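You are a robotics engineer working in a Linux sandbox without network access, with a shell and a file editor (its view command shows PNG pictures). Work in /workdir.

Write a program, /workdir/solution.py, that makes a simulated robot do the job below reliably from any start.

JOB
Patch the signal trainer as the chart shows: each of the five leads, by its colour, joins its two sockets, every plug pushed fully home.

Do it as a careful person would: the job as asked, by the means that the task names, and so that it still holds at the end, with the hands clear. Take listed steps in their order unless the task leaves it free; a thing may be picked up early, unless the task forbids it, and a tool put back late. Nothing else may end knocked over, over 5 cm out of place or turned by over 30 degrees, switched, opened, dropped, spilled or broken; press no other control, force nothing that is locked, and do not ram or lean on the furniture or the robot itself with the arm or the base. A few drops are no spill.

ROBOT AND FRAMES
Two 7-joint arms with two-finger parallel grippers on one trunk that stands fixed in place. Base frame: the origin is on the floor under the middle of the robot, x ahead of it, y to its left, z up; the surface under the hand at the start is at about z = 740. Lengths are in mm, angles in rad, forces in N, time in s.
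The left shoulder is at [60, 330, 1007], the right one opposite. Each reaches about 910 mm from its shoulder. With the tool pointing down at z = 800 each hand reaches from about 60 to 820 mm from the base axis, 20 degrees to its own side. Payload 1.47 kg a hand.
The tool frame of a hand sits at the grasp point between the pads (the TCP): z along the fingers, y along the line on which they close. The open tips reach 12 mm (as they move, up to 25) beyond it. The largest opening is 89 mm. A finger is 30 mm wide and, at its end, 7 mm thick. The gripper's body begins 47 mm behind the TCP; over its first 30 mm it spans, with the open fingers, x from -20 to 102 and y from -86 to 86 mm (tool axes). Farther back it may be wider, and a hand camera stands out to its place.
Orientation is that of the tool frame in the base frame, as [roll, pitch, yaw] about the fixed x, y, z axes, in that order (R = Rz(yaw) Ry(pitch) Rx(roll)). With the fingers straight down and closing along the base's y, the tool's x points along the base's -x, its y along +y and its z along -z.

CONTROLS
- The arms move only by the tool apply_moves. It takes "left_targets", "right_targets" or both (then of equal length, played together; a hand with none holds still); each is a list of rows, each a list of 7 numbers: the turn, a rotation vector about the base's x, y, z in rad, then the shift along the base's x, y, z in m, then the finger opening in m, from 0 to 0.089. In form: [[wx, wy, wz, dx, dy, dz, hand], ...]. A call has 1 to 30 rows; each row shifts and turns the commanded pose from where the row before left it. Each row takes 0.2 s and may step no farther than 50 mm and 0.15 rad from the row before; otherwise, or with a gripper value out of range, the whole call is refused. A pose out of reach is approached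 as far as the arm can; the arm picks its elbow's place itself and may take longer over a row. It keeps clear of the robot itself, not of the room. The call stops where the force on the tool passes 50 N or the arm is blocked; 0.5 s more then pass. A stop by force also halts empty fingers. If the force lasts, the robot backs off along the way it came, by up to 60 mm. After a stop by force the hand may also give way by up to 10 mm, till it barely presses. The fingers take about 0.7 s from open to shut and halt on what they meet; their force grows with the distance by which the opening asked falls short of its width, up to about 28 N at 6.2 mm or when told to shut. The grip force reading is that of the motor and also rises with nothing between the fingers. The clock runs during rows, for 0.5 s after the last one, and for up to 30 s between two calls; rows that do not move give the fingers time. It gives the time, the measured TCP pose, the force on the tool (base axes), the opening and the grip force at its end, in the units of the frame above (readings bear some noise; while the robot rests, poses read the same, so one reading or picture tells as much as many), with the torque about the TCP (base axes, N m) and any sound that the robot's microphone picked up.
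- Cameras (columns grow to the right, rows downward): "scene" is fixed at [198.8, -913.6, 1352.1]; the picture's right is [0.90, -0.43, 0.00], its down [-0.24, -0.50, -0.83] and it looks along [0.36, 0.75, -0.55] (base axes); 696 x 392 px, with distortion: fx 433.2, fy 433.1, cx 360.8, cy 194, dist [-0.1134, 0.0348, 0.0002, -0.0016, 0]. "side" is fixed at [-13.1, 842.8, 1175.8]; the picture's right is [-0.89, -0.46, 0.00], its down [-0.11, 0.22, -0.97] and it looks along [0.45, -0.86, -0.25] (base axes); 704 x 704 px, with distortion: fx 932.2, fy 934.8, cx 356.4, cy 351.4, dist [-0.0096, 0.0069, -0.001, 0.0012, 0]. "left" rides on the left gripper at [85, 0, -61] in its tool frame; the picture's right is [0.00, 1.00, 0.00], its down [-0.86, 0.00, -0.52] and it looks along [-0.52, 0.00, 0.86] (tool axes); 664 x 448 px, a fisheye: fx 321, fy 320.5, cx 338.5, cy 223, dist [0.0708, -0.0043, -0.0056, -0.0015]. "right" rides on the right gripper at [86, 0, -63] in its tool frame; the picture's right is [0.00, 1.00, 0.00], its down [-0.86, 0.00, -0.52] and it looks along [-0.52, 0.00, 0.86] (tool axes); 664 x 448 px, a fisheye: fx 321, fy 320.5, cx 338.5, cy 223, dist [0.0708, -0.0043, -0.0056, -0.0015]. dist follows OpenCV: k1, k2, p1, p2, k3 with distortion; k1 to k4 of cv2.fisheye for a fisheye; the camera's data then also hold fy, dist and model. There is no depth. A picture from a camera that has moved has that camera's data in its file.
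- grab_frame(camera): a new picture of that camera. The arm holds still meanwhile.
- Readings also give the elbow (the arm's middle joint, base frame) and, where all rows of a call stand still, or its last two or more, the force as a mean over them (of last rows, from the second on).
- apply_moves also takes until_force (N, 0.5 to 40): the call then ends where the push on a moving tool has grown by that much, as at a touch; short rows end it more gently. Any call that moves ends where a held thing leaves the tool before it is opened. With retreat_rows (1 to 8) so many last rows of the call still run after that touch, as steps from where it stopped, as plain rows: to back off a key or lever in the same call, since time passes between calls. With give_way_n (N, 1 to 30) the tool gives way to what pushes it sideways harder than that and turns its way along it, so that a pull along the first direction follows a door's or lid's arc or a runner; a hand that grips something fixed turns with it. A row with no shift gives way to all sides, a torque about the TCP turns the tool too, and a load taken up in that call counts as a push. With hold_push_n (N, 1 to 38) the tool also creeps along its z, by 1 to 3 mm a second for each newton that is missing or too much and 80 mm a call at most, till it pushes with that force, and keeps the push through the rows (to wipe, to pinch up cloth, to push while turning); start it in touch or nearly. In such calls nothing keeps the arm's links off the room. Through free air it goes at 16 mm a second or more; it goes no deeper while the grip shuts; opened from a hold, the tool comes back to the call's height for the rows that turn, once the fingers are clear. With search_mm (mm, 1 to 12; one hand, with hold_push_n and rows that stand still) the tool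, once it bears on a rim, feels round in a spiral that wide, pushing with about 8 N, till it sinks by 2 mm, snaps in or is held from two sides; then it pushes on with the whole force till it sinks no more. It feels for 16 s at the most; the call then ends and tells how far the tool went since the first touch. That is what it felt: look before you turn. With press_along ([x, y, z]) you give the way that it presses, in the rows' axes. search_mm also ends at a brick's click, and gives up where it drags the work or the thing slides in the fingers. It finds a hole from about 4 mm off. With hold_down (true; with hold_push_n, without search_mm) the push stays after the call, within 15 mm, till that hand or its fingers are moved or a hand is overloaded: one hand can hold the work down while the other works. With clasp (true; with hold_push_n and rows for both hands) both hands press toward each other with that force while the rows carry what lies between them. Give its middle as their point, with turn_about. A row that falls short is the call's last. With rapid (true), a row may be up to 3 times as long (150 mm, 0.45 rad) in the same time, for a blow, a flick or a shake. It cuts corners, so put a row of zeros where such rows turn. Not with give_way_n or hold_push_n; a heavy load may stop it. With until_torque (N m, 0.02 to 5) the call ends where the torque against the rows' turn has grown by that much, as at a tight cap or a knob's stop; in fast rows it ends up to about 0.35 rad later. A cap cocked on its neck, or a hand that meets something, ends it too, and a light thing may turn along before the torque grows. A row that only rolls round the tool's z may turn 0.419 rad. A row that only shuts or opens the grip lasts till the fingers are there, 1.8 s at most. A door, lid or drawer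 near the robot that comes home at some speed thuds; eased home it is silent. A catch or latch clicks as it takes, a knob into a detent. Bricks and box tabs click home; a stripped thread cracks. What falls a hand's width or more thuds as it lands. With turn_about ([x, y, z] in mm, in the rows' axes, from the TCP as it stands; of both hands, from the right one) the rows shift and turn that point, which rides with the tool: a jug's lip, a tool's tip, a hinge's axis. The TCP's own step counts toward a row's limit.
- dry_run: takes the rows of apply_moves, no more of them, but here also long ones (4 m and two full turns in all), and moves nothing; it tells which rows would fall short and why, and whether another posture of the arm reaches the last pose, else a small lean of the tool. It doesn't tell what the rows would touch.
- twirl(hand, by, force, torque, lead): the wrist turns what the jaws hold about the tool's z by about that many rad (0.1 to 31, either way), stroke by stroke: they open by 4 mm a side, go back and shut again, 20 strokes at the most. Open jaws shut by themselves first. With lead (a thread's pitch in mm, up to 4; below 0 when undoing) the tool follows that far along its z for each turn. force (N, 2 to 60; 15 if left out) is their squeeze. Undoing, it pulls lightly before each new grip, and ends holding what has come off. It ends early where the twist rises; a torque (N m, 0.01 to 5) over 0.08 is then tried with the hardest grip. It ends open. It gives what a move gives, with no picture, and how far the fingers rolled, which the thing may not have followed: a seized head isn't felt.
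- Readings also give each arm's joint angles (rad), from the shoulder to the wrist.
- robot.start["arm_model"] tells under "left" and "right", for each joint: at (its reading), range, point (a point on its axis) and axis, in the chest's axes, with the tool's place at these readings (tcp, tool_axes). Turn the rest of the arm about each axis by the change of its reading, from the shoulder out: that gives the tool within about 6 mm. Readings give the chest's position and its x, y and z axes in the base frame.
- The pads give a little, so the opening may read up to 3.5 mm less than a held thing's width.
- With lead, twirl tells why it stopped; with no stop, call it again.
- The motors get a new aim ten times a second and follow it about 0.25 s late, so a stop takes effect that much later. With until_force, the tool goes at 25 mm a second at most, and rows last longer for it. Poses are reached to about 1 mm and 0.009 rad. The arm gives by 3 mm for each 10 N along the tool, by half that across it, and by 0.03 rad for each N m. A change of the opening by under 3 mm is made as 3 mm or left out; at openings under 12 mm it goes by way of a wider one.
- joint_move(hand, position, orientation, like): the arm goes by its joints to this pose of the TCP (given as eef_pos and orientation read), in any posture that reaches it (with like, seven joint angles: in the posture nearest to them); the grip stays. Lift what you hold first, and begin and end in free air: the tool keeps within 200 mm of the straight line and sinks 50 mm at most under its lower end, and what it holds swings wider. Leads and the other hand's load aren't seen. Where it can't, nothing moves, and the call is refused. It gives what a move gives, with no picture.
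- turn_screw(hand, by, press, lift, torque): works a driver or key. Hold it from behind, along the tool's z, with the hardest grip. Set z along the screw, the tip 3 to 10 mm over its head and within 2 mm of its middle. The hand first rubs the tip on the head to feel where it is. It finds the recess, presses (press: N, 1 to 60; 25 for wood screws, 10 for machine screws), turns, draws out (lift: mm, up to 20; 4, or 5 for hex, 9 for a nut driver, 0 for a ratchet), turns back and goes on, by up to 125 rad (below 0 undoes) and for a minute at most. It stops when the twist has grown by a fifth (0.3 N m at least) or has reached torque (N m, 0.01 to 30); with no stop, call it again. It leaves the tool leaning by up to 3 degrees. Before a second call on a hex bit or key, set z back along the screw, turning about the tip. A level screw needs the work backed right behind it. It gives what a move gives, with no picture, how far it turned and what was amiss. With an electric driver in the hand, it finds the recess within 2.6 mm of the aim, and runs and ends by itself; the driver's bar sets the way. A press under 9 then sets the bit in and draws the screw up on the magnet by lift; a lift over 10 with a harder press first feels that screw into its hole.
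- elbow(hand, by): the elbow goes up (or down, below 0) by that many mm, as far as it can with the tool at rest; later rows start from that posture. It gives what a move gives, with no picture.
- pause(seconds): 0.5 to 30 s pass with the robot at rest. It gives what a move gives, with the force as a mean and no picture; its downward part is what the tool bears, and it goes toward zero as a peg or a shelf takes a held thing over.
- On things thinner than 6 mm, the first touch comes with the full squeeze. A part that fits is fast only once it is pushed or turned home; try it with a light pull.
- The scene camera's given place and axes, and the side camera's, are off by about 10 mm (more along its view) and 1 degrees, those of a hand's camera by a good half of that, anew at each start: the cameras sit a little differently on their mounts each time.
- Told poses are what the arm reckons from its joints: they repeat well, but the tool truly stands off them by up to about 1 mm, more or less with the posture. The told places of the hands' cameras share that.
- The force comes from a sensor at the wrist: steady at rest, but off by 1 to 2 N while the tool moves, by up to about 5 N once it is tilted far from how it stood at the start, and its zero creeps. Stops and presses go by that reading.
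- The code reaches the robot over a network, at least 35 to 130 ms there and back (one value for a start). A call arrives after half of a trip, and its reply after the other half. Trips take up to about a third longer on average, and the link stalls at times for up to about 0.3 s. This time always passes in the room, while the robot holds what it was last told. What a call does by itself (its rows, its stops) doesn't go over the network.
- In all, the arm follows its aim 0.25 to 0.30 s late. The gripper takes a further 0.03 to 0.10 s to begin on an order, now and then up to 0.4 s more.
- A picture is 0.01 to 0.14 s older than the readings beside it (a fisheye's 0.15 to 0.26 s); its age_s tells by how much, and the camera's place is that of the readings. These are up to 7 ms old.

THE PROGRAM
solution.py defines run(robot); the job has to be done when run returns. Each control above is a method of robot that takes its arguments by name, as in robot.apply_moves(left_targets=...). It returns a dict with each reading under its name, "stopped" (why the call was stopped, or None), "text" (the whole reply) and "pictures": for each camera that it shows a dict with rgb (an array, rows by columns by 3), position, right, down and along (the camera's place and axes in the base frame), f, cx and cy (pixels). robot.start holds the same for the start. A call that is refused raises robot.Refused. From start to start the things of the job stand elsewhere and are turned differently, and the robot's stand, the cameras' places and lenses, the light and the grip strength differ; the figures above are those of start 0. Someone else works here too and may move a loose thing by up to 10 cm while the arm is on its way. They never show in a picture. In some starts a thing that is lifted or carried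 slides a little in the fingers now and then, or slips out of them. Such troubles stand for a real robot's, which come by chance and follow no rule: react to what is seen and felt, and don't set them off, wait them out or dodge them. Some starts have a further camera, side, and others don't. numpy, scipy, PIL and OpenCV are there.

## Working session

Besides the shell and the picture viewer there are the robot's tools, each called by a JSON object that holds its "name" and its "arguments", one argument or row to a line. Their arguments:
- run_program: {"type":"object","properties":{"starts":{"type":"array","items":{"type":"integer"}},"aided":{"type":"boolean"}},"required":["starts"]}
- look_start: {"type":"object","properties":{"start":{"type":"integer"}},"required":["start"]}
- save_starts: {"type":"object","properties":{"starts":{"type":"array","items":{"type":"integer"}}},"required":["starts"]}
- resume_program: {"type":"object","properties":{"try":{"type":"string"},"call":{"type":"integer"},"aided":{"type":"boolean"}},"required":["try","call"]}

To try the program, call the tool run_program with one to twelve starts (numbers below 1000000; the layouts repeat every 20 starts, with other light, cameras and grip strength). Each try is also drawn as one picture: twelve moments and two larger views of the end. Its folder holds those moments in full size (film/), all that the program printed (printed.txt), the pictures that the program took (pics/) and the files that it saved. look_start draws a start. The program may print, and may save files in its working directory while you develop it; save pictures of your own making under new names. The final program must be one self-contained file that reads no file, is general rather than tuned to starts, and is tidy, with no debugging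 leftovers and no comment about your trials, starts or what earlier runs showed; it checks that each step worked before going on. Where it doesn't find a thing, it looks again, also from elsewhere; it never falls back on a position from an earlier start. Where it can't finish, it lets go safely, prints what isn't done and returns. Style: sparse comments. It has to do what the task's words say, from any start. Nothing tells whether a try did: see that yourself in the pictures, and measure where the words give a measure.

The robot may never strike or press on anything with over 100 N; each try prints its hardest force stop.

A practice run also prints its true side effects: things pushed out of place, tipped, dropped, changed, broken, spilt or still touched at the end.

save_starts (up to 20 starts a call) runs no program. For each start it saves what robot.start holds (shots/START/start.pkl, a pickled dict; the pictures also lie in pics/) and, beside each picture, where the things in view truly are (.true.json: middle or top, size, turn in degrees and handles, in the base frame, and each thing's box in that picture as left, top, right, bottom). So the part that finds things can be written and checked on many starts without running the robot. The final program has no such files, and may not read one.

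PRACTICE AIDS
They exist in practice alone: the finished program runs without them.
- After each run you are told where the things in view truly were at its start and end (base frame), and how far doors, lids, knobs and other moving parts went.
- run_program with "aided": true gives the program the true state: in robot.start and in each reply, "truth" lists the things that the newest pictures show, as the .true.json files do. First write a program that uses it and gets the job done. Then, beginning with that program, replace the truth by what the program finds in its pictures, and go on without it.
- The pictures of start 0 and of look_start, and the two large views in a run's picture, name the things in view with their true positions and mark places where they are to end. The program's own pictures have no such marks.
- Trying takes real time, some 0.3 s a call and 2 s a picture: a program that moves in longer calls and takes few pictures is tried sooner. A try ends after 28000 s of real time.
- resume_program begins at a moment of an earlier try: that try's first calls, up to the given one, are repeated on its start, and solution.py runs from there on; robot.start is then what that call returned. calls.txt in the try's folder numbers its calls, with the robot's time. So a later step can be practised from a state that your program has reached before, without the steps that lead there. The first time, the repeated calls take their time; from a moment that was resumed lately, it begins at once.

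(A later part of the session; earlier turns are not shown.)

```bash
cd /workdir; md5sum solution.py dev/main.py dev/final_032.py; ls runs | tail -15; grep -n "def take" -A90 solution.py
```

```text
e584fc80281df7c634dc11bf7a186ca2  solution.py
e584fc80281df7c634dc11bf7a186ca2  dev/main.py
e584fc80281df7c634dc11bf7a186ca2  dev/final_032.py
031_start285
031_start292
031_start316
032_start10318
032_start11406
032_start12509
032_start1416
032_start2519
032_start3603
032_start4705
032_start5812
032_start6913
032_start7000
032_start8111
032_start9208
817:    def take(self, grip, back_off=1.0):
818-        """Feels its way down and closes the fingers; tells whether they hold something."""
819-        arm, down = self.arm, grip.axes[:, 2]
820-        arm.opening, near = grip.opening, grip.at - 16 * down
821-        if not (arm.travel(grip.above, grip.axes) and arm.move(near, grip.axes, rest=1)):
822-            return False
823-        arm.move(near, grip.axes, rest=0)
824-        if not arm.shift(grip.at - arm.at, step=2.5, until_force=2.5):
825-            if arm.at[2] > grip.at[2] + 5:
826-                return False
827-            arm.shift(-back_off * down)
828-        arm.grip(0)
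829-        if grip.square and arm.width > 18.2:
830-            # A cord is caught beside the plug.
831-            arm.grip(grip.opening)
832-            arm.shift(-3.5 * down)
833-            arm.grip(0)
834-            grip.square = arm.width < 18.2
835-        raised = np.clip((arm.width - 14.4) / 2, 0, 1.6) * UP
836-        grip.held, grip.tip = (grip.plug.place([[0, 0, 0], [PLUG_TIP, 0, 0]]) + raised - arm.at) @ arm.axes * [1, 0, 1]
837-        return arm.holding()
838-
839-    def lift(self, plug):
840-        """Rises to travelling height, a little toward the lead's other end so that the cord stays slack."""
841-        arm, end = self.arm, self.other_end(plug)
842-        arm.rise(TRAVEL_Z - 55)
843-        if end is not None and arm.holding():
844-            slack = 35 * unit(at_height(end - arm.at, 0))
845-            slack -= max(0, slack @ self.panel.inward) * self.panel.inward
846-            arm.move(at_height(arm.at + slack, TRAVEL_Z), arm.axes, rest=0)
847-        arm.rise()
848-        return arm.holding()
849-
850-    def set_down(self, grip):
851-        """Lays the held plug on a free spot, or back where it lay if it can't get there."""
852-        arm, spot = self.arm, self.free_spot(grip)
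853-        axes = Grip(spot, grip.turn).axes
854-        at = at_height(spot.at - axes @ grip.held, TABLE + FINGERTIP + 2)
855-        arm.rise()
856-        # Where a cord holds the hand down, it goes low and so keeps that cord slack.
857-        z = TRAVEL_Z if arm.is_up() else at[2] + 25
858-        arm.move(at_height(arm.at, z), arm.axes, rest=0)
859-        if not arm.travel(at_height(at, z), axes) and arm.holding():
860-            self.barred.append(spot.at)
861-            at, axes = grip.at, grip.axes
862-            arm.travel(at + axes[:, 2] * (z - at[2]) / axes[2, 2], axes)
863-        if arm.holding():
864-            arm.move(at - 25 * axes[:, 2], axes, rest=0)
865-            arm.shift(at - arm.at, step=3, until_force=2.5)
866-
867-    def let_go(self):
868-        self.arm.grip(max(24.0, self.arm.width + 8) if self.arm.opening == 0 else self.arm.opening)
869-        self.arm.rise()
870-        self.arm.opening = 24.0
871-
872-    def drag(self, pieces, pull, view):
873-        """Pinches the first free piece of a cord and draws it along itself, into the open part of the table."""
874-        def drawbacks(grip):
875-            tried = sum(np.linalg.norm(grip.at - at) < 15 for at in self.pinched)
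876-            return tried, grip.cord_in_the_way(view) or grip.cord_in_the_way(self.overview)
877-
878-        arm, panel = self.arm, self.panel
879-        grips = sorted((Grip(piece, opening=16, back=0, lift=1.1) for piece in pieces), key=drawbacks)
880-        grip = first_clear(grips, [panel.box()] + [p.box() for p in self.lying + self.seated()])
881-        if grip is None:
882-            return False
883-        self.pinched.append(grip.at)
884-        self.take(grip, back_off=0)
885-        if arm.opening == 0 and arm.width > 1.2:
886-            goal = grip.plug.place([pull, 0, 0])
887-            along, before = np.clip([panel.along(goal), panel.before(goal)], [-190, 140], [220, 250])
888-            arm.move(arm.at + 25 * UP, arm.axes, rest=0)
889-            arm.move(panel.point(along, before, arm.at[2]), arm.axes)
890-        self.let_go()
891-        return True
892-
893-    def haul_in(self, seated):
894-        """Pulls at the cord of a lead whose loose plug is nowhere to be seen."""
895-        self.tries[seated.colour] += 1
896-        return self.drag(trace_cord(self.overview, seated, 340)[:11:-1], 90, self.overview)
897-
898-    def tip(self, grip):
899-        return self.arm.at + self.arm.axes @ grip.tip
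900-
901-    def depth(self, grip):
902-        return -self.panel.before(self.tip(grip))
903-
904-    def line_up(self, grip, k):
905-        """Brings the pin of the held plug just before socket k; tells whether it got there."""
906-        arm = self.arm
907-
```

```bash
cd /workdir; cat solution.py | sed -n 1,420p
```

```text
"""Patches the signal trainer with the right arm, guided by the camera on its hand."""
import contextlib
import itertools

import cv2
import numpy as np
from scipy import ndimage
from scipy.optimize import least_squares
from scipy.spatial.transform import Rotation

# Sockets are counted from the left of the panel.
RINGS = 'red red blue yellow yellow yellow green red blue green white white'.split()
CHART = {'red': (1, 7), 'blue': (2, 8), 'yellow': (4, 5), 'green': (6, 9), 'white': (10, 11)}
# Hue, its tolerance and full saturation.
HUES = {'red': (0, 16, 0.62), 'yellow': (46, 14, 0.58), 'green': (130, 35, 0.38), 'blue': (220, 25, 0.52)}

TABLE = 740.0
SOCKET_Z = TABLE + 46
SOCKET_PITCH = 35.0
TRAINER = np.array([110.0, 444.0, 110.0])
PLUG_HALF = 7.0
PLUG_FACE = 12.7
PLUG_TIP = 29.0
PIN_LENGTH = PLUG_TIP - PLUG_FACE
LEAD_SPAN = 370.0
FINGERTIP = 25.1
TRAVEL_Z = TABLE + 145
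SHOULDER = np.array([60.0, -330.0, 1007.0])
UP = np.array([0.0, 0.0, 1.0])
DEG = np.pi / 180
PROUD = 3.25
MOST_TRIES = 30


# ---------------------------------------------------------------- geometry

def unit(v):
    return v / np.linalg.norm(v, axis=-1, keepdims=True)


def wrap(angle):
    return (angle + np.pi) % (2 * np.pi) - np.pi


def heading(yaw):
    return np.array([np.cos(yaw), np.sin(yaw), 0.0])


def bearing(v):
    return np.arctan2(v[1], v[0])


def at_height(point, z):
    return np.array([point[0], point[1], z])


def ramp(x, low, high):
    return np.clip((x - low) / (high - low), 0, 1)


def lattice(*ranges):
    return np.array(list(itertools.product(*ranges)), float)


def tool_axes(yaw, pitch=0.0, roll=0.0):
    """Fingers down and the camera looking toward yaw; pitch leans the hand back, roll to its right."""
    return Rotation.from_euler('ZXY', [yaw, roll, -pitch]).as_matrix() @ np.diag([-1.0, 1.0, -1.0])


def section(x, half, corner):
    """Outline of a rounded square across a plug's axis."""
    quarter, step = np.divmod(np.arange(12), 3)
    middle, angle = (quarter * 90 + 45) * DEG, (quarter * 90 + step * 45) * DEG
    inner = (half - corner) * np.sqrt(2)
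    return np.stack([np.full(12, x), inner * np.cos(middle) + corner * np.cos(angle),
                     inner * np.sin(middle) + corner * np.sin(angle)], 1)


BODY = np.vstack([section(12.5, 7.1, 3.3), section(-12.5, 7.1, 3.3)])
SLEEVE = np.vstack([section(-12.5, 4.6, 4.6), section(-26, 2.7, 2.7)])
PIN = np.vstack([section(12.5, 2, 2), section(PLUG_TIP, 2, 2)])
TAIL = np.vstack([section(-26, 3, 3), section(-34, 7, 7)])


class Box:
    def __init__(self, middle, axes, size):
        self.middle, self.axes, self.half = middle, axes, np.array(size) / 2

    def gap(self, points):
        beyond = np.abs((points - self.middle) @ self.axes) - self.half
        return (np.linalg.norm(beyond.clip(0), axis=-1) + beyond.max(-1).clip(None, 0)).min()


class Plug:
    """A plug's body; its x axis points along the pin."""

    def __init__(self, colour, at, yaw):
        self.colour, self.at, self.yaw = colour, np.array(at, float), wrap(yaw)
        self.axes = np.stack([heading(yaw), heading(yaw + np.pi / 2), UP], 1)
        self.score, self.view = 0.0, None

    def place(self, points):
        return self.at + np.asarray(points, float) @ self.axes.T

    def box(self):
        return Box(self.place([-3, 0, 0]), self.axes, [34, 14, 14])


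class Panel:
    def __init__(self, middle, yaw):
        self.middle, self.yaw = np.array(middle, float), yaw
        self.inward, self.left = heading(yaw), heading(yaw + np.pi / 2)
        self.sockets = self.middle + np.outer(5.5 - np.arange(12), self.left) * SOCKET_PITCH

    def point(self, along, before, z):
        return at_height(self.middle + along * self.left - before * self.inward, z)

    def before(self, points):
        return (self.middle - points) @ self.inward

    def along(self, points):
        return (points - self.middle) @ self.left

    def box(self):
        middle = self.point(0, -TRAINER[0] / 2, TABLE + TRAINER[2] / 2)
        return Box(middle, np.stack([self.inward, self.left, UP], 1), TRAINER)

    def seated(self, k, proud=0.0):
        return Plug(RINGS[k], at_height(self.sockets[k] - (PLUG_FACE + proud) * self.inward, SOCKET_Z), self.yaw)


# ---------------------------------------------------------------- vision

class View:
    """A picture of a hand's fisheye camera; mount corrects the told pose of the camera."""

    def __init__(self, picture, mount):
        self.rgb = picture['rgb']
        self.told_at = np.array(picture['position'], float)
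        self.told_axes = np.array([picture[k] for k in ('right', 'down', 'along')], float).T
        self.focal = np.array([picture['f'], picture['fy']], float)
        self.centre = np.array([picture['cx'], picture['cy']], float)
        self.lens = [*picture['dist'][::-1], 1.0]
        self.set_mount(mount)
        self.balance()
        self.cache = {}

    def set_mount(self, mount):
        self.at = self.told_at + self.told_axes @ mount[:3]
        self.axes = self.told_axes @ Rotation.from_rotvec(mount[3:]).as_matrix()

    def balance(self):
        """Takes the grey table as the reference for colour and brightness."""
        image = cv2.GaussianBlur(self.rgb.astype(np.float32), (0, 0), 0.6) + 1
        rows, columns = np.mgrid[0:image.shape[0]:6, 0:image.shape[1]:6]
        steep = self.rays(np.dstack([columns, rows]))[..., 2]
        below = image[rows, columns][steep < np.quantile(steep, 0.6)]
        grey = below[below.min(1) > 0.65 * below.max(1)]
        grey = grey[grey[:, 1] > 0.6 * np.quantile(grey[:, 1], 0.8)]
        warmth = grey[:, 0] / grey[:, 2]
        table = grey[warmth < np.quantile(warmth, 0.3) * 1.03]
        cast = np.median(table / table[:, 1:2], 0) * np.median(table[:, 1])
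        self.image = image / cast.astype(np.float32)
        self.hsv = cv2.cvtColor(self.image, cv2.COLOR_RGB2HSV)

    def project(self, points):
        p = (np.asarray(points, float) - self.at) @ self.axes
        radius = np.hypot(p[..., 0], p[..., 1]) + 1e-9
        angle = np.minimum(np.arctan2(radius, p[..., 2]), 1.4)
        stretch = angle * np.polyval(self.lens, angle ** 2) / radius
        return p[..., :2] * stretch[..., None] * self.focal + self.centre

    def rays(self, pixels):
        q = (np.asarray(pixels, float) - self.centre) / self.focal
        angle = radius = np.linalg.norm(q, axis=-1, keepdims=True) + 1e-9
        for _ in range(8):
            angle = radius / np.polyval(self.lens, angle ** 2)
        return np.concatenate([q / radius * np.sin(angle), np.cos(angle)], -1) @ self.axes.T

    def on_plane(self, pixels, point, normal=UP):
        rays = self.rays(pixels)
        return self.at + rays * (((point - self.at) @ normal) / (rays @ normal))[..., None]

    def scale(self, point):
        return self.focal[0] / np.linalg.norm(point - self.at)

    def share(self, kind):
        """How much each pixel looks like a lead of this colour, or like the bare 'table'."""
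        if kind not in self.cache:
            self.cache[kind] = self.classify(kind).astype(np.float32)
        return self.cache[kind]

    def whole(self, colour):
        """A lead's share, bridged where the cords of other leads lie on it."""
        if (colour, 'whole') not in self.cache:
            over = cv2.dilate(np.max([self.share(c) for c in HUES if c != colour], 0), np.ones((5, 5))) > 0.3
            disc = cv2.getStructuringElement(cv2.MORPH_ELLIPSE, (17, 17))
            bridged = cv2.morphologyEx(self.share(colour), cv2.MORPH_CLOSE, disc)
            self.cache[colour, 'whole'] = np.where(over, bridged, self.share(colour))
        return self.cache[colour, 'whole']

    def classify(self, kind):
        hue, saturation, value = np.moveaxis(self.hsv, 2, 0)
        if kind in HUES:
            middle, span, full = HUES[kind]
            off = np.abs((hue - middle + 180) % 360 - 180)
            return ramp(off, 1.3 * span, 0.8 * span) * ramp(saturation / full, 0.4, 1) * ramp(value, 0.1, 0.22)
        smooth = cv2.GaussianBlur(self.image, (0, 0), 0.8)
        warmth = np.log(smooth[..., 0] / smooth[..., 2])
        plain = (saturation < 0.1) & (value > 0.65)
        if kind == 'table':
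            return plain & (np.abs(warmth) < 0.05) & (self.share('white') < 0.5)
        shrink = min(1.0, (self.at[2] - TABLE) / self.focal[0] / 2)
        ground = np.where(plain, value * 100, 100).clip(0, 255).astype(np.uint8)
        ground = cv2.medianBlur(cv2.resize(ground, None, fx=shrink, fy=shrink, interpolation=cv2.INTER_AREA), 25)
        lighter = value * 100 / cv2.resize(ground, value.shape[::-1]) - 1
        return ramp(lighter / 0.3 + warmth.clip(None, 0.1) / 0.08, 0.3, 1.1) * ramp(saturation, 0.2, 0.15)

    def sample(self, image, points):
        pixels = self.project(points)
        values = ndimage.map_coordinates(image, pixels.reshape(-1, 2).T[::-1], order=1)
        return values.reshape(pixels.shape[:-1])

    def window(self, points, border=0.0, step=1):
        outline = self.project(points)
        low = np.maximum(outline.min(0) - border, 0).astype(int)
        high = np.maximum(np.minimum(outline.max(0) + border, self.rgb.shape[1::-1]).astype(int), low)
        return np.mgrid[low[0]:high[0]:step, low[1]:high[1]:step].reshape(2, -1).T

    def outside(self, points, pixels):
        """Distance of the pixels from the outline of a convex body, below 0 inside it."""
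        hull = cv2.convexHull(self.project(points).astype(np.float32))[:, 0].astype(float)
        normals = unit((np.roll(hull, -1, 0) - hull)[:, ::-1] * [1, -1] + 1e-9)
        return (pixels @ normals.T - (hull * normals).sum(1)).max(1)

    def dark_spots(self, sigma):
        if sigma not in self.cache:
            level = np.log(self.hsv[..., 2] + 0.18)
            xx, yy, xy = (ndimage.gaussian_filter(level, sigma, order=o) for o in ((0, 2), (2, 0), (1, 1)))
            spot = np.sqrt((xx * yy - xy * xy).clip(0)) * sigma ** 2 * (xx > 0)
            y, x = np.add(np.nonzero(((spot == ndimage.maximum_filter(spot, 7)) & (spot > 0.06))[2:-2, 2:-2]), 2)
            shift = [(a - b) / (2 * (a + b - 2 * spot[y, x]))
                     for a, b in ((spot[y, x - 1], spot[y, x + 1]), (spot[y - 1, x], spot[y + 1, x]))]
            self.cache[sigma] = np.stack([x + shift[0], y + shift[1]], 1), spot[y, x]
        return self.cache[sigma]


def find_panel(view):
    """The row of coloured rings as (panel, {socket: pixel}), or None."""
    pixels, colours = [], []
    for colour in HUES:
        _, _, stats, centres = cv2.connectedComponentsWithStats((view.share(colour) > 0.3).astype(np.uint8))
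        for (_, _, width, height, area), centre in zip(stats[1:], centres[1:]):
            if area > 8 and max(width, height) < 50:
                pixels.append(centre)
                colours.append(colour)
    if len(pixels) < 6:
        return None
    spots = view.on_plane(pixels, SOCKET_Z * UP)[:, :2]
    same = np.array(colours)[:, None] == np.array(RINGS)
    pairs = np.argwhere(same)
    best, found = 5.0, None
    for i, a in pairs:
        for j, b in pairs[pairs[:, 1] > a + 2]:
            step = (spots[j] - spots[i]) / (b - a)
            if abs(np.hypot(*step) / SOCKET_PITCH - 1) > 0.15 or step[1] > -0.6 * SOCKET_PITCH:
                continue
            row = spots[i] + np.outer(np.arange(12) - a, step)
            gaps = np.linalg.norm(spots[:, None] - row, axis=2) + 99 * ~same
            score = (1 - (gaps.min(0) / 7) ** 2).clip(0).sum()
            if score > best:
                seen = {k: pixels[gaps[:, k].argmin()] for k in range(12) if gaps[:, k].min() < 6}
                best, found = score, (Panel([*row.mean(0), SOCKET_Z], np.arctan2(step[0], -step[1])), seen)
    return found


def find_holes(view, panel, sockets, reach):
    """{socket: pixel} for the holes that show within reach (mm) of where the panel has them."""
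    seen = {}
    for k in sockets:
        scale = view.scale(panel.sockets[k])
        spots, strength = view.dark_spots(round(2 * max(1.2, 1.35 * scale)) / 2)
        near = np.linalg.norm(spots - view.project(panel.sockets[k]), axis=1) < reach * scale
        if near.any():
            seen[k] = spots[near][strength[near].argmax()]
    return seen


def label_view(view, panel, k, spare=0):
    """The print over socket k as if seen from straight ahead, a pixel to the millimetre."""
    across, up = np.arange(-19 - spare, 20 + spare), np.arange(11 - spare, 41 + spare)
    points = panel.sockets[k] + across[:, None] * panel.left + up[:, None, None] * UP
    return cv2.GaussianBlur(view.sample(view.hsv[..., 2], points), (0, 0), 1.2)


def learn_labels(views, panel):
    """{socket: its label} from the sharpest view in which nothing hides it."""
    labels = {}
    for k, socket in enumerate(panel.sockets):
        for view in sorted(views, key=lambda v: v.scale(socket) * unit(socket - v.at) @ panel.inward):
            label = label_view(view, panel, k)
            darkest, dark, light = np.quantile(label, [0, 0.25, 0.9])
            if light > 0.4 and dark > 0.7 * light and 0.25 * light < darkest < 0.85 * light:
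                labels[k] = label
    return labels


def find_labels(view, panel, labels):
    """{socket: pixel} as told by the labels, which no plug hides."""
    seen, spare = {}, 14
    for k, label in labels.items():
        score = cv2.matchTemplate(label_view(view, panel, k, spare), label, cv2.TM_CCOEFF_NORMED)
        _, best, _, place = cv2.minMaxLoc(cv2.resize(score, None, fx=5, fy=5, interpolation=cv2.INTER_CUBIC))
        across, up = (np.array(place) - 2) / 5 - spare
        if best > 0.8 and max(abs(across), abs(up)) < spare - 1:
            seen[k] = view.project(panel.sockets[k] + across * panel.left + up * UP)
    return seen


def hole_errors(view, panel, seen):
    return (view.project(panel.sockets[list(seen)]) - np.reshape(list(seen.values()), (-1, 2))).ravel()


def fit_mount(sightings, mount, panel):
    """The camera's mount and the panel's pose from the sockets seen in several views, and the misfit."""
    def misfit(x):
        errors = [x[:3] / 20, x[3:6] / 0.03]
        for view, seen in sightings:
            view.set_mount(x[:6])
            errors.append(hole_errors(view, Panel(x[6:9], x[9]), seen))
        return np.concatenate(errors)

    x = least_squares(misfit, np.r_[mount, panel.middle, panel.yaw], loss='soft_l1', f_scale=0.7, x_scale='jac').x
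    return x[:6], Panel(x[6:9], x[9]), np.quantile(np.abs(misfit(x)[6:]), 0.8)


def fit_panel(view, panel, seen):
    """The panel, slid on the table to match these holes."""
    def slid(x):
        return Panel(panel.middle + [x[0], x[1], 0], panel.yaw + x[2] / 200)

    def misfit(x):
        return np.r_[hole_errors(view, slid(x), seen), x / 10]

    return slid(least_squares(misfit, np.zeros(3), loss='cauchy', f_scale=1.0).x)


def follow_panel(view, panel, filled):
    """The panel where its rings and plugs show clearly better than at its known place, or None."""
    glow = {c: cv2.GaussianBlur(cv2.dilate(view.share(c), np.ones((5, 5))), (0, 0), 2) for c in HUES}

    def match(trial, shifts):
        marks = [trial.seated(k).at if k in filled else trial.sockets[k] for k in range(10)]
        return sum(view.sample(glow[colour], mark + shifts) for colour, mark in zip(RINGS, marks))

    present = match(panel, np.zeros((1, 3)))[0]
    shifts, yaws = lattice(np.arange(-120, 121, 3), np.arange(-120, 121, 3), [0]), panel.yaw + np.arange(-25, 26) * DEG
    scores = np.array([match(Panel(panel.middle, yaw), shifts) for yaw in yaws])
    i, j = np.unravel_index(scores.argmax(), scores.shape)
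    return Panel(panel.middle + shifts[j], yaws[i]) if scores[i, j] > max(3.5, present + 1.5) else None


def margin(view, plug, pixels):
    return np.minimum(view.outside(plug.place(BODY), pixels), view.outside(plug.place(SLEEVE), pixels))


def patch(view, plug, reach):
    """The pixels on and around a plug, but for those where its pin and cord may be."""
    scale = view.scale(plug.at)
    pixels = view.window(plug.place(np.vstack([BODY, SLEEVE])), reach * scale, max(1, int(0.8 * scale)))
    distance = margin(view, plug, pixels)
    around = (distance < reach * scale) & (view.outside(plug.place(TAIL), pixels) > 0)
    if plug.colour == 'white':
        around &= view.outside(plug.place(PIN), pixels) > scale
    return pixels[around | (distance < 0)]


def rate(view, plug):
    pixels = patch(view, plug, 3.5)
    seen, distance = view.whole(plug.colour)[pixels[:, 1], pixels[:, 0]], margin(view, plug, pixels)
    inner, outer = seen[distance < -0.5], seen[distance > 0.5]
    return inner.mean() - outer.mean() if min(len(inner), len(outer)) > 10 else 0.0


def refine(view, plug):
    """Slides and turns a level plug until its outline fits the picture."""
    for blur in (1.5, 0.5):
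        pixels = patch(view, plug, 5)
        if len(pixels) < 30:
            return plug
        seen, soft = view.whole(plug.colour)[pixels[:, 1], pixels[:, 0]], max(1, blur * view.scale(plug.at))

        def moved(x):
            return Plug(plug.colour, plug.at + [x[0] - 10, x[1] - 10, 0], plug.yaw + (x[2] - 10) / 20)

        def misfit(x):
            return 0.5 - 0.5 * np.tanh(margin(view, moved(x), pixels) / soft) - seen

        plug = moved(least_squares(misfit, np.full(3, 10.0), diff_step=0.01, max_nfev=8, xtol=1e-3, ftol=1e-3).x)
    plug.score, plug.view = rate(view, plug), view
    return plug


def cord_from(view, colour, at, yaw, spread):
    """How clearly a cord runs on from a point, about in this direction, and its own direction."""
    yaws = yaw + np.linspace(-spread, spread, 25)
    points = at + np.array([heading(a) for a in yaws])[:, None] * np.arange(7, 24, 2)[:, None]
    match = view.sample(view.share(colour), points).mean(1)
    return match.max(), yaws[match.argmax()]


def trace_cord(view, plug, length):
    """Pieces of a plug's cord, 10 mm apart and each pointing back toward the plug."""
    at, yaw = view.on_plane(view.project(plug.place([-26, 0, 0])), (TABLE + 3) * UP), plug.yaw + np.pi
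    pieces = []
    while 10 * len(pieces) < length:
        match, yaw = cord_from(view, plug.colour, at, yaw, 0.8)
        if match < 0.3:
            break
        at = at + 10 * heading(yaw)
```

```bash
cd /workdir; sed -n 420,816p solution.py
```

```text
        at = at + 10 * heading(yaw)
        pieces.append(Plug(plug.colour, at_height(at, TABLE + PLUG_HALF), yaw + np.pi))
    return pieces


def find_plugs(view, colour, centre, radius, panel, seated):
    """The plugs of a colour that lie on the table, the best match first."""
    steps = np.arange(-radius, radius, 1.5)
    grid = np.stack(np.meshgrid(centre[0] + steps, centre[1] + steps, [TABLE + PLUG_HALF]), -1)[:, :, 0]
    flat = view.sample(view.whole(colour), grid)
    mass = ndimage.gaussian_filter(flat, 3)
    blob = mass - ndimage.gaussian_filter(flat, 12)
    peaks = (mass == ndimage.maximum_filter(mass, 13)) & (mass > 0.5) & (blob > 0.25) & (panel.before(grid) > -40)
    around = np.array([22 * heading(a) for a in np.arange(24) * 15 * DEG])
    found = []
    for seed in grid[peaks][np.argsort(-blob[peaks])][:10]:
        pixel = view.project(seed)[None]
        if (panel.box().gap(seed) < 2 or view.sample(view.share('table'), seed + around).mean() < 0.15
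                or any(margin(view, plug, pixel) < 2 for plug in seated if plug.colour == colour)):
            continue
        guess = max((Plug(colour, seed, yaw) for yaw in np.arange(8) * np.pi / 8), key=lambda p: rate(view, p))
        both = [refine(view, Plug(colour, seed, guess.yaw + flip)) for flip in (0, np.pi)]
        for plug in both:
            plug.score += 0.25 * (cord_from(view, colour, plug.place([-26, 0, -3]), plug.yaw + np.pi, 1.2)[0] - 1)
        plug = max(both, key=lambda p: p.score)
        if plug.score > 0.5:
            found.append(plug)
    found.sort(key=lambda p: -p.score)
    return [p for i, p in enumerate(found) if all(np.linalg.norm(p.at - q.at) > 12 for q in found[:i])]


def standing_proud(view, panel, k):
    """How far the plug in socket k is from home, or None where none shows there."""
    # The ring has the plug's own colour, so only the plug's rear tells where it stands.
    home = panel.seated(k)
    rear, ring = home.place(np.vstack([section(2, 10, 4), section(-38, 10, 4)])), home.place(section(PLUG_FACE, 10, 10))
    pixels = view.window(rear)
    pixels = pixels[(view.outside(rear, pixels) < 0) & (view.outside(ring, pixels) > 0)]
    seen = view.share(home.colour)[pixels[:, 1], pixels[:, 0]]
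    if seen.sum() < 30:
        return None
    trials = lattice(np.arange(-4, 16, 0.5), np.arange(-2, 3))
    plugs = [Plug(home.colour, home.place([-proud, aside, 0]), home.yaw) for proud, aside in trials]
    scores = [np.corrcoef(ramp(margin(view, plug, pixels), 1, -1), seen)[0, 1] for plug in plugs]
    return trials[np.argmax(scores), 0] if max(scores) > 0.6 else None


# ---------------------------------------------------------------- motion

class Arm:
    def __init__(self, robot, side):
        self.robot, self.side, self.snapped, self.wary = robot, side, False, False
        self.note(robot.start)
        self.opening, self.mount = min(self.width, 89.0), np.zeros(6)

    def note(self, reply):
        self.stopped, self.settled = reply['stopped'], False
        self.snapped |= 'snap' in reply['text']
        self.at = np.array(reply[self.side + '_eef_pos'])
        self.angles = list(reply[self.side + '_orientation'])
        self.axes = Rotation.from_euler('xyz', self.angles).as_matrix()
        self.joints = np.array(reply[self.side + '_joint angles'])
        self.elbow = np.array(reply[self.side + '_elbow'])
        self.width = reply[self.side + '_grip_width']
        self.force = np.array(reply.get(self.side + '_mean force', reply[self.side + '_wrist_force']))

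    def holding(self):
        return self.opening == 0 and self.width > 11

    def row(self, turn=(0, 0, 0), shift=(0, 0, 0)):
        return [*map(float, turn), *(float(s) / 1000 for s in shift), float(self.opening) / 1000]

    def play(self, rows, **options):
        """Tells whether all rows ran without a stop."""
        for i in range(0, len(rows), 30):
            self.note(self.robot.apply_moves(**{self.side + '_targets': rows[i:i + 30]}, **options))
            if self.stopped:
                return False
        self.settled = rows[-2:] == [self.row()] * 2
        return True

    def shift(self, by, step=40.0, rest=1, **options):
        count = max(1, int(np.ceil(np.linalg.norm(by) / step)))
        return self.play([self.row(shift=by / count)] * count + [self.row()] * rest, **options)

    def carry(self, rows):
        """Stops and gives way where a cord draws tight or something is in the way."""
        if self.play(rows, until_force=6):
            return True
        if np.linalg.norm(self.force) > 2.5:
            self.shift(15 * unit(self.force), until_force=6)
        return False

    def move(self, at, axes, spin=0.0, rest=2):
        """Goes straight to a pose; spin says which way round the hand turns about the vertical."""
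        self.wary = self.opening == 0 or at[2] < TABLE + 100 or self.wary and not self.is_up()
        spun = Rotation.from_rotvec(spin * UP)
        rest_turn = (spun.inv() * Rotation.from_matrix(axes @ self.axes.T)).as_rotvec()
        shift = at - self.at
        count = int(np.ceil(max(np.linalg.norm(shift) / 40, (abs(spin) + np.linalg.norm(rest_turn)) / 0.14, 1)))
        share = np.linspace(0, 1, count + 1)[:, None]
        path = Rotation.from_rotvec(share * spin * UP) * Rotation.from_rotvec(share * rest_turn)
        rows = [self.row(turn, shift / count) for turn in (path[1:] * path[:-1].inv()).as_rotvec()]
        go = self.carry if self.wary else self.play
        return go(rows + [self.row()] * rest) and self.is_near(at, axes, 4, 0.05)

    def is_up(self):
        return self.at[2] > TRAVEL_Z - 5

    def is_near(self, at, axes, distance, angle):
        return np.linalg.norm(at - self.at) < distance and np.abs(axes - self.axes).max() < angle

    def spin_to(self, at, yaw):
        """The turn toward yaw that keeps the last joint within its range, which a swing of the elbow widens."""
        azimuth, swing = bearing(at - SHOULDER), (31 if self.joints[6] < 0 else 12) * DEG
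        joint = wrap(np.pi + azimuth - yaw)
        if joint * self.joints[6] < 0 and abs(joint) > np.pi - swing:
            joint += 2 * np.pi * np.sign(self.joints[6])
        rough = self.joints[6] - joint + azimuth - bearing(self.at - self.elbow)
        return rough + wrap(yaw - bearing(-self.axes[:, 0]) - rough)

    def travel(self, at, axes):
        """Goes to a pose in free air, the other way round if the wrist runs out of turn."""
        for attempt in range(3):
            spin = self.spin_to(at, bearing(-axes[:, 0]))
            if attempt and abs(self.joints[6]) > 2.9 and spin * self.joints[6] < -0.1:
                spin -= 2 * np.pi * np.sign(spin)
            if self.move(at, axes, spin):
                return True
            if self.opening == 0 and not self.holding():
                break
        return False

    def rise(self, z=TRAVEL_Z):
        """Backs off along the fingers."""
        for _ in range(2 if self.opening == 0 else 5):
            if self.at[2] < z - 5:
                self.move(self.at + self.axes[:, 2] * (z - self.at[2]) / self.axes[2, 2], self.axes, rest=0)

    def unwind(self):
        """The first and third joint can wind up against each other until one meets its stop."""
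        if np.abs(self.joints[[0, 2]]).max() > 1.3:
            like = [0.0, 0.0, 0.0, 2.0, 0.0, 1.4, float(self.joints[6])]
            with contextlib.suppress(self.robot.Refused):
                self.note(self.robot.joint_move(hand=self.side, position=self.at.tolist(),
                                                orientation=self.angles, like=like))

    def grip(self, opening):
        self.opening = min(opening, 89.0)
        self.play([self.row()] * 3)

    def look(self):
        if not self.settled:
            self.play([self.row()] * 2)
        return View(self.robot.grab_frame(camera=self.side)['pictures'][self.side], self.mount)


class Grip:
    """A way to take a plug; only a square one holds it well enough to plug it in."""

    def __init__(self, plug, turn=0.0, lean=0.0, opening=24.0, back=8.0, lift=2.2, aside=0.0):
        self.plug, self.turn, self.opening = plug, turn, opening
        self.square = turn == 0 and abs(lean) < 9 * DEG
        # Leaning back keeps the gripper's body off the trainer's top edge.
        self.axes = tool_axes(plug.yaw + turn, 0 if turn else 4 * DEG, lean)
        sunk = (PLUG_HALF - lift - (opening / 2 + 7) * abs(np.sin(lean))) / np.cos(lean)
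        self.at = plug.place([-back, aside, 0]) - (FINGERTIP - sunk) * self.axes[:, 2]
        self.above = self.at + self.axes[:, 2] * (TRAVEL_Z - self.at[2]) / self.axes[2, 2]

    def hand(self):
        """Points on the fingers, their knuckles, the gripper's body and the camera."""
        inner, across = self.opening / 2, np.linspace(-15, 15, 5)
        half = np.vstack([lattice(across, [inner, inner + 7], np.linspace(FINGERTIP, 10, 4)),
                          lattice(across, [inner, inner + 14], np.linspace(10, -25, 6)),
                          lattice(across, np.linspace(40, inner + 51, 6), [-47, -65, -85]),
                          lattice(np.linspace(-20, 102, 13), np.linspace(0, 40, 5), [-47, -65, -85])])
        return self.at + np.vstack([half, half * [1, -1, 1]]) @ self.axes.T

    def gap(self, boxes):
        hand = self.hand()
        return min(box.gap(hand) for box in boxes)

    def cord_in_the_way(self, view):
        """Whether a cord lies where the fingers come down or close."""
        marks = lattice(np.arange(-16, 17), np.arange(-7.5 - self.opening / 2, self.opening / 2 + 8), [0])
        points, beside = at_height(self.at, TABLE + 2) + marks @ self.plug.axes.T, np.abs(marks[:, 1]) > 10
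        shares = [view.sample(view.share(colour), points)[beside | (colour != self.plug.colour)] for colour in CHART]
        return (np.concatenate(shares) > 0.6).sum() > 10


def reachable(at, axes):
    wrist = at - 247 * axes[:, 2] - SHOULDER
    return np.hypot(np.hypot(*wrist[:2]) - 76, wrist[2]) < 640


def first_clear(grips, boxes):
    """The first grip within reach that keeps off the boxes, of which the first is the trainer."""
    return next((g for g in grips if g.gap(boxes[:1]) > 3 and g.gap(boxes) > 1 and reachable(g.at, g.axes)), None)


# ---------------------------------------------------------------- the job

class Job:
    def __init__(self, robot):
        self.robot, self.arm = robot, Arm(robot, 'right')
        self.panel = self.labels = self.overview = None
        self.filled, self.home = set(), set()
        self.lying, self.queue = [], []
        self.mistaken, self.barred, self.pinched = [], [], []
        self.tries = dict.fromkeys(CHART, 0)

    # ---- looking

    def facing(self, turn=0.0, pitch=0.0, roll=0.0):
        """The hand toward the panel, turned and rolled toward the side where the wrist has room."""
        side = np.sign(self.arm.joints[6])
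        return tool_axes(self.panel.yaw + side * turn * DEG, pitch * DEG, side * roll * DEG)

    def look_from(self, at, pitch=0.0):
        arm = self.arm
        arm.rise()
        arm.travel(at, tool_axes(bearing(at - SHOULDER) + np.sign(arm.joints[6]) * 12 * DEG, pitch * DEG))
        return arm.look()

    def spot_panel(self):
        found = find_panel(self.arm.look())
        for x, y in ((400, -280), (450, -120), (420, -450), (300, -280)):
            found = found or find_panel(self.look_from(np.array([x, y, TABLE + 320])))
        self.panel = found and found[0]
        return bool(found)

    def calibrate(self):
        """Finds the panel and the camera's true mount from five views of the sockets."""
        if not self.spot_panel():
            return False
        arm, side, sightings = self.arm, np.sign(self.arm.joints[6]), []
        poses = ((-60, 130, 220, 25, 0, 0), (-100, 90, 120, 25, 20, 0), (-20, 90, 120, 25, 15, 20),
                 (-20, 90, 120, 35, 0, -20), (-170, 120, 160, 80, 0, 0))
        for along, before, z, *angles in poses:
            arm.move(self.panel.point(side * along, before, TABLE + z), self.facing(*angles), rest=3)
            view = arm.look()
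            found = find_panel(view)
            if found:
                sightings.append((view, found[1]))
        if len(sightings) < 4:
            return False
        mount, panel, _ = fit_mount(sightings, arm.mount, self.panel)
        sightings = [(view, find_holes(view, panel, range(12), 2)) for view, _ in sightings]
        mount, panel, misfit = fit_mount(sightings, mount, panel)
        if misfit > 0.7 or sum(len(seen) for _, seen in sightings) < 30:
            return False
        arm.mount, self.panel = mount, panel
        self.labels = learn_labels([view for view, _ in sightings], panel)
        return True

    def track_panel(self, view):
        """Corrects the panel's pose by its labels and empty sockets; returns those that were seen."""
        seen = find_labels(view, self.panel, self.labels)
        if len(seen) >= 3:
            self.panel = fit_panel(view, self.panel, seen)
            seen = find_labels(view, self.panel, self.labels)
        seen.update(find_holes(view, self.panel, set(range(12)) - self.filled, 2.5 if len(seen) >= 3 else 4))
        self.panel = fit_panel(view, self.panel, seen)
        return seen

    def shifted(self, view):
        """The panel at its new place if the trainer was shifted, else None."""
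        in_place = len(find_labels(view, self.panel, self.labels)) >= 3
        return None if in_place else follow_panel(view, self.panel, self.filled)

    def seated(self):
        return [self.panel.seated(k) for k in self.filled]

    def missing(self, colour):
        return [k for k in CHART[colour] if k not in self.filled]

    def plausible(self, plug):
        def apart(others):
            return [np.linalg.norm(p.at - plug.at) for p in others if p.colour == plug.colour]

        return all(d < LEAD_SPAN + 20 for d in apart(self.seated())) and sum(d < 15 for d in apart(self.mistaken)) < 2

    def survey(self):
        """Finds the loose plugs, from further places while some are missing."""
        found = []
        for i, (along, before, z) in enumerate(((0, 125, 300), (170, 150, 220), (-170, 150, 220), (0, 260, 200))):
            view = self.look_from(self.panel.point(along, before, TABLE + z), -15)
            if i == 0:
                self.arm.unwind()
                self.overview = view
            self.panel = self.shifted(view) or self.panel
            self.track_panel(view)
            for colour in filter(self.missing, CHART):
                found += find_plugs(view, colour, self.panel.point(0, 170, 0), 400, self.panel, self.seated())
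            self.lying = []
            for plug in sorted(filter(self.plausible, found), key=lambda p: -p.score):
                gaps = [np.linalg.norm(p.at - plug.at) for p in self.lying if p.colour == plug.colour]
                if len(gaps) < len(self.missing(plug.colour)) and all(gap > 15 for gap in gaps):
                    self.lying.append(plug)
            if sum(p.score > 0.65 for p in self.lying) == 10 - len(self.filled):
                break

    # ---- planning

    def shuts_in(self, colour):
        """Whether finishing this lead would lay its loop over another lead's loose plug near the panel."""
        left, right = (self.panel.along(self.panel.sockets[k]) for k in CHART[colour])
        return len(self.missing(colour)) == 1 and any(
            p.colour != colour and self.panel.before(p.at) < 100 and right - 45 < self.panel.along(p.at) < left + 80
            for p in self.lying)

    def choose(self):
        """The next plug and its socket; the leads take turns as they first lay, from the panel outward."""
        def order(colour):
            return self.tries[colour] // 5, self.shuts_in(colour), len(self.missing(colour)), self.queue.index(colour)

        for plug in sorted(self.lying, key=lambda p: self.panel.before(p.at)):
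            if plug.colour not in self.queue:
                self.queue.append(plug.colour)
        colour = min({p.colour for p in self.lying}, key=order)
        # The wrist turns the right-hand plug the short way; that one goes first, so the loose end isn't twisted.
        plug = min((p for p in self.lying if p.colour == colour), key=lambda p: self.panel.along(p.at))
        return plug, max(self.missing(colour))

    def others(self, plug):
        return [p for p in self.lying + self.seated() if np.linalg.norm(p.at - plug.at) > 9]

    def other_end(self, plug):
        return next((p.at for p in self.others(plug) if p.colour == plug.colour), None)

    def obstacles(self, plug):
        return [self.panel.box()] + [p.box() for p in self.others(plug)]

    def plan(self, plug):
        """The best grip on a plug that clears the trainer and the other plugs, or None."""
        away = np.sign(plug.axes[:, 1] @ self.panel.inward) * DEG
        grips = [Grip(plug, lean=lean * away, opening=opening, lift=2.2 - lean / 10)
                 for lean in (0, 4, 8) for opening in (24, 20)]
        grips = [grip for grip in grips if not grip.cord_in_the_way(plug.view)]
        grips += [Grip(plug, turn, 0, opening, back, 4.8)
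                  for turn, back in ((0, 8), (np.pi, 4)) for opening in (24, 20)]
        grips += [Grip(plug, 0, lean * away, 22, 2, 1.1) for lean in (12, 16, 20)]
        grips += [Grip(plug, turn * DEG, 0, 54, 6, 8.5, -np.sign(turn) * aside)
                  for aside in (0, 6, 12, 16) for turn in (90, -90, 80, -80, 100, -100)]
        return first_clear(grips, self.obstacles(plug))

    def free_spot(self, grip):
        """A bare place close by where the plug can be taken squarely, if possible not beyond a plugged-in cord."""
        def roomy(spot):
            # Its cord may swivel the plug once it is let go.
            grips = [Grip(Plug(spot.colour, spot.at, spot.yaw + swivel * DEG)) for swivel in (-30, 0, 30)]
            return all(g.gap(boxes) > 8 for g in grips + [Grip(spot, grip.turn)])

        plug = grip.plug
        view, end, boxes = self.overview, self.other_end(plug), self.obstacles(plug)
        bare = np.maximum(view.share('table'), cv2.dilate(view.share(plug.colour), np.ones((5, 5))))
        footprint = lattice(np.arange(-32, 33, 2), np.arange(-21, 22, 1.5), [-PLUG_HALF])
        shifts = lattice(np.arange(-200, 201, 8), np.arange(-200, 201, 8), [0])
        ways, costs = plug.at + shifts[:, None] * np.linspace(0.15, 1, 100)[:, None], np.linalg.norm(shifts, axis=1)
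        for colour in {p.colour for p in self.seated()} - {plug.colour}:
            costs += 100 * (view.sample(view.share(colour), ways).max(1) > 0.5)
        turns = np.arange(-180, 180, 30)
        for option in np.argsort(np.hypot(costs[:, None], 0.8 * turns), None):
            i, j = divmod(option, len(turns))
            spot = Plug(plug.colour, plug.at + shifts[i], plug.yaw + turns[j] * DEG)
            inside = 75 < self.panel.before(spot.at) < 250 and self.panel.along(spot.at) > -200
            if (inside and (end is None or np.linalg.norm(spot.at - end) < LEAD_SPAN - 40)
                    and all(np.linalg.norm(spot.at - at) > 50 for at in self.barred)
                    and view.sample(bare, spot.place(footprint)).mean() > 0.995 and roomy(spot)):
                return spot
        return Plug(plug.colour, self.panel.point(0, 200, TABLE + PLUG_HALF), self.panel.yaw)

    def socket_axes(self, k):
        """The hand square to the panel, rolled where that is needed to reach the socket."""
        poses = [Grip(self.panel.seated(k), lean=roll * DEG) for roll in range(0, 21, 4)]
        return next((g for g in poses if reachable(g.at, g.axes)), poses[-1]).axes

    # ---- handling

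    def aim(self, plug):
        """Goes over a plug and measures it from there; returns it and a grip for it, each or None."""
        arm, grip = self.arm, self.plan(plug) or Grip(plug)
        for _ in range(3):
            arm.opening = grip.opening
            arm.travel(grip.above, grip.axes)
            found = find_plugs(arm.look(), plug.colour, plug.at, 40, self.panel, self.seated())
            if not found:
                self.mistaken.append(plug)
                return None, None
            self.lying = [p for p in self.lying if p is not plug]
            plug = min(found, key=lambda p: np.linalg.norm(p.at - plug.at))
            self.lying.append(plug)
            grip = self.plan(plug)
            if grip is None or arm.is_near(grip.above, grip.axes, 15, 0.2):
                break
        return plug, grip
```

```bash
cd /workdir; sed -n 904,1060p solution.py; ls runs/032_start7000; sed -n 45,70p runs/032_start7000/calls.txt | cut -c1-260; cat dev/build.sh
```

```text
    def line_up(self, grip, k):
        """Brings the pin of the held plug just before socket k; tells whether it got there."""
        arm = self.arm

        def target(gap):
            return at_height(self.panel.sockets[k] - gap * self.panel.inward, SOCKET_Z)

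        def pose(gap):
            axes = self.socket_axes(k)
            return target(gap) - axes @ grip.tip, axes

        at, axes = pose(22)
        if not arm.travel(at_height(at, TRAVEL_Z), axes) or self.shifted(arm.look()) or not arm.move(at, axes, rest=3):
            return False
        view = arm.look()
        if not (arm.holding() and self.track_panel(view) and arm.move(*pose(7), rest=3)):
            return False
        self.track_panel(arm.look())
        for _ in range(3):
            error = target(3) - self.tip(grip)
            if np.linalg.norm(error) > 0.4:
                arm.shift(error)
        return arm.holding()

    def enter(self, grip):
        """Slides the pin into the socket, feeling round for it if the pin meets the rim."""
        arm, inward = self.arm, self.panel.inward
        if not arm.shift(10 * inward, step=1.5, until_force=7) and self.depth(grip) < 4:
            arm.play([arm.row()] * 3, hold_push_n=9, search_mm=5, press_along=inward.tolist())
        return arm.holding() and self.depth(grip) > 3.5

    def push_home(self, grip, unloaded):
        """Pushes in stages, giving way sideways, till two stages after the plug has snapped in."""
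        arm, inward = self.arm, self.panel.inward
        # Twisted to and fro, a tight plug goes in at a force that doesn't shift the trainer.
        # The first stroke leads away from the wrist's stop, where the call would end.
        stroke = (-8 if arm.joints[6] < -2.9 else 8) * DEG * inward
        twist = [arm.row(turn=sign * stroke) for sign in (1, -1, -1, 1)]
        arm.shift(np.clip(PIN_LENGTH - 3.5 - self.depth(grip), 1, 10) * inward, step=2.5)
        stages, relief = 26, np.zeros(3)
        while True:
            load = arm.force - unloaded
            push = -load @ inward
            stages = min(stages, 2) if arm.snapped else stages
            too_far = push > (19 if arm.snapped else 26) or self.depth(grip) > PIN_LENGTH + 7
            if not stages or too_far or not arm.holding():
                break
            ahead = 1.7 if arm.snapped or push < 12 else 0.7
            aside = np.clip((load + push * inward) / 4, -1.2, 1.2)
            rows = [arm.row(shift=ahead * inward + aside), *(twist if push > 8 else []), arm.row(), arm.row()]
            arm.play(rows, turn_about=(arm.axes @ grip.held).tolist())
            stages, relief = stages - 1, relief + aside
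        arm.shift(min(0, 1 - push) / 2.5 * inward - 0.7 * relief)

    def insert(self, grip, k):
        """Leaves the held plug in socket k, or else on the table."""
        arm = self.arm
        if self.line_up(grip, k):
            unloaded, arm.snapped = arm.force, False
            if self.enter(grip):
                self.push_home(grip, unloaded)
            if arm.snapped or self.depth(grip) > 8:
                self.let_go()
                return self.secure(k, arm.snapped)
            arm.shift(-(self.depth(grip) + 20) * self.panel.inward, step=4)
        if arm.holding():
            self.set_down(grip)
        self.let_go()

    def secure(self, k, snapped):
        """Pushes the plug in socket k again unless it was heard to snap in and is seen to be home."""
        arm = self.arm
        self.filled.add(k)
        self.home.discard(k)
        for pushes_left in 2, 1, 0:
            view = arm.look()
            self.track_panel(view)
            proud = standing_proud(view, self.panel, k)
            if (snapped or not pushes_left) and proud is not None and proud < PROUD:
                self.home.add(k)
            if k in self.home or not pushes_left:
                return
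            lean = np.arcsin(self.socket_axes(k)[2, 1])
            grip = Grip(self.panel.seated(k, max(proud or 0, 0)), lean=lean, lift=1.5 - 19 * lean)
            unloaded, arm.snapped = arm.force, False
            if self.take(grip):
                self.push_home(grip, unloaded)
            elif arm.opening == 0:
                self.filled.discard(k)
            snapped |= arm.snapped
            self.let_go()
            if k not in self.filled:
                return

    def patch_one(self, plug, k):
        self.tries[plug.colour] += 1
        plug, grip = self.aim(plug)
        taken = grip and self.take(grip)
        if taken and self.lift(plug):
            if grip.square and self.arm.is_up():
                return self.insert(grip, k)
            self.set_down(grip)
        self.let_go()
        if plug and not taken:
            self.drag(trace_cord(plug.view, plug, 190)[2:], -60, plug.view)

    def inspect(self):
        """Looks at all ten sockets from close by and sees to any plug that isn't home."""
        for group in (1, 2), (4, 5, 6), (7, 8, 9), (10, 11):
            middle = self.panel.sockets[list(group)].mean(0)
            view = self.look_from(at_height(middle - 40 * self.panel.inward, TRAVEL_Z))
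            self.track_panel(view)
            for k, proud in [(k, standing_proud(view, self.panel, k)) for k in group]:
                if k in self.filled if proud is None else proud >= PROUD or k not in self.home:
                    self.arm.travel(Grip(self.panel.seated(k)).above, self.socket_axes(k))
                    self.secure(k, k in self.home)

    def work(self):
        Arm(self.robot, 'left').move(np.array([380.0, 330.0, 1130.0]), tool_axes(45 * DEG), rest=0)
        if not any(self.calibrate() for _ in range(3)):
            print('The panel of the trainer was not found.')
            return
        self.arm.opening = 24.0
        for _ in range(3):
            self.survey()
            while len(self.filled) < 10 and sum(self.tries.values()) < MOST_TRIES:
                if self.lying:
                    self.patch_one(*self.choose())
                elif not any(self.haul_in(plug) for plug in self.seated() if self.missing(plug.colour)):
                    break
                self.survey()
            self.inspect()
            if len(self.home) == 10:
                break
        self.look_from(self.panel.point(0, 200, TABLE + 280))

    def give_up(self):
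        if self.arm.holding():
            self.arm.shift((TABLE + FINGERTIP + 2 - self.arm.at[2]) * UP, step=5, until_force=2.5)
        self.let_go()


def run(robot):
    job = Job(robot)
    try:
        job.work()
    except Exception as error:
        print(f'Stopped early: {error!r}')
        job.give_up()
    for colour, sockets in CHART.items():
        if not job.home.issuperset(sockets):
            print(f'Not done: the {colour} lead is not plugged home at both ends.')
calls.txt
film.png
printed.txt
solution.py
45 79.8 s apply_moves
46 80.8 s apply_moves
47 80.8 s grab_frame
48 83.1 s apply_moves
49 83.2 s grab_frame
50 85.3 s joint_move
51 88.4 s apply_moves
52 88.4 s grab_frame
53 89.7 s apply_moves
54 94.2 s apply_moves
55 95.0 s apply_moves
56 97.2 s apply_moves
57 98.2 s apply_moves
58 100.9 s apply_moves
59 104.1 s apply_moves
60 104.9 s apply_moves
61 108.2 s apply_moves
62 112.5 s apply_moves
63 114.6 s apply_moves
64 116.0 s apply_moves
65 121.0 s apply_moves
66 123.1 s apply_moves
67 123.2 s grab_frame
68 130.5 s apply_moves
69 133.1 s apply_moves
70 133.1 s grab_frame
#!/bin/bash
# build.sh [experiment.py]
cd /workdir; cat dev/head.py dev/body.py > dev/main.py; cat dev/main.py dev/tail.py $1 > solution.py; python3 -m py_compile solution.py
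```

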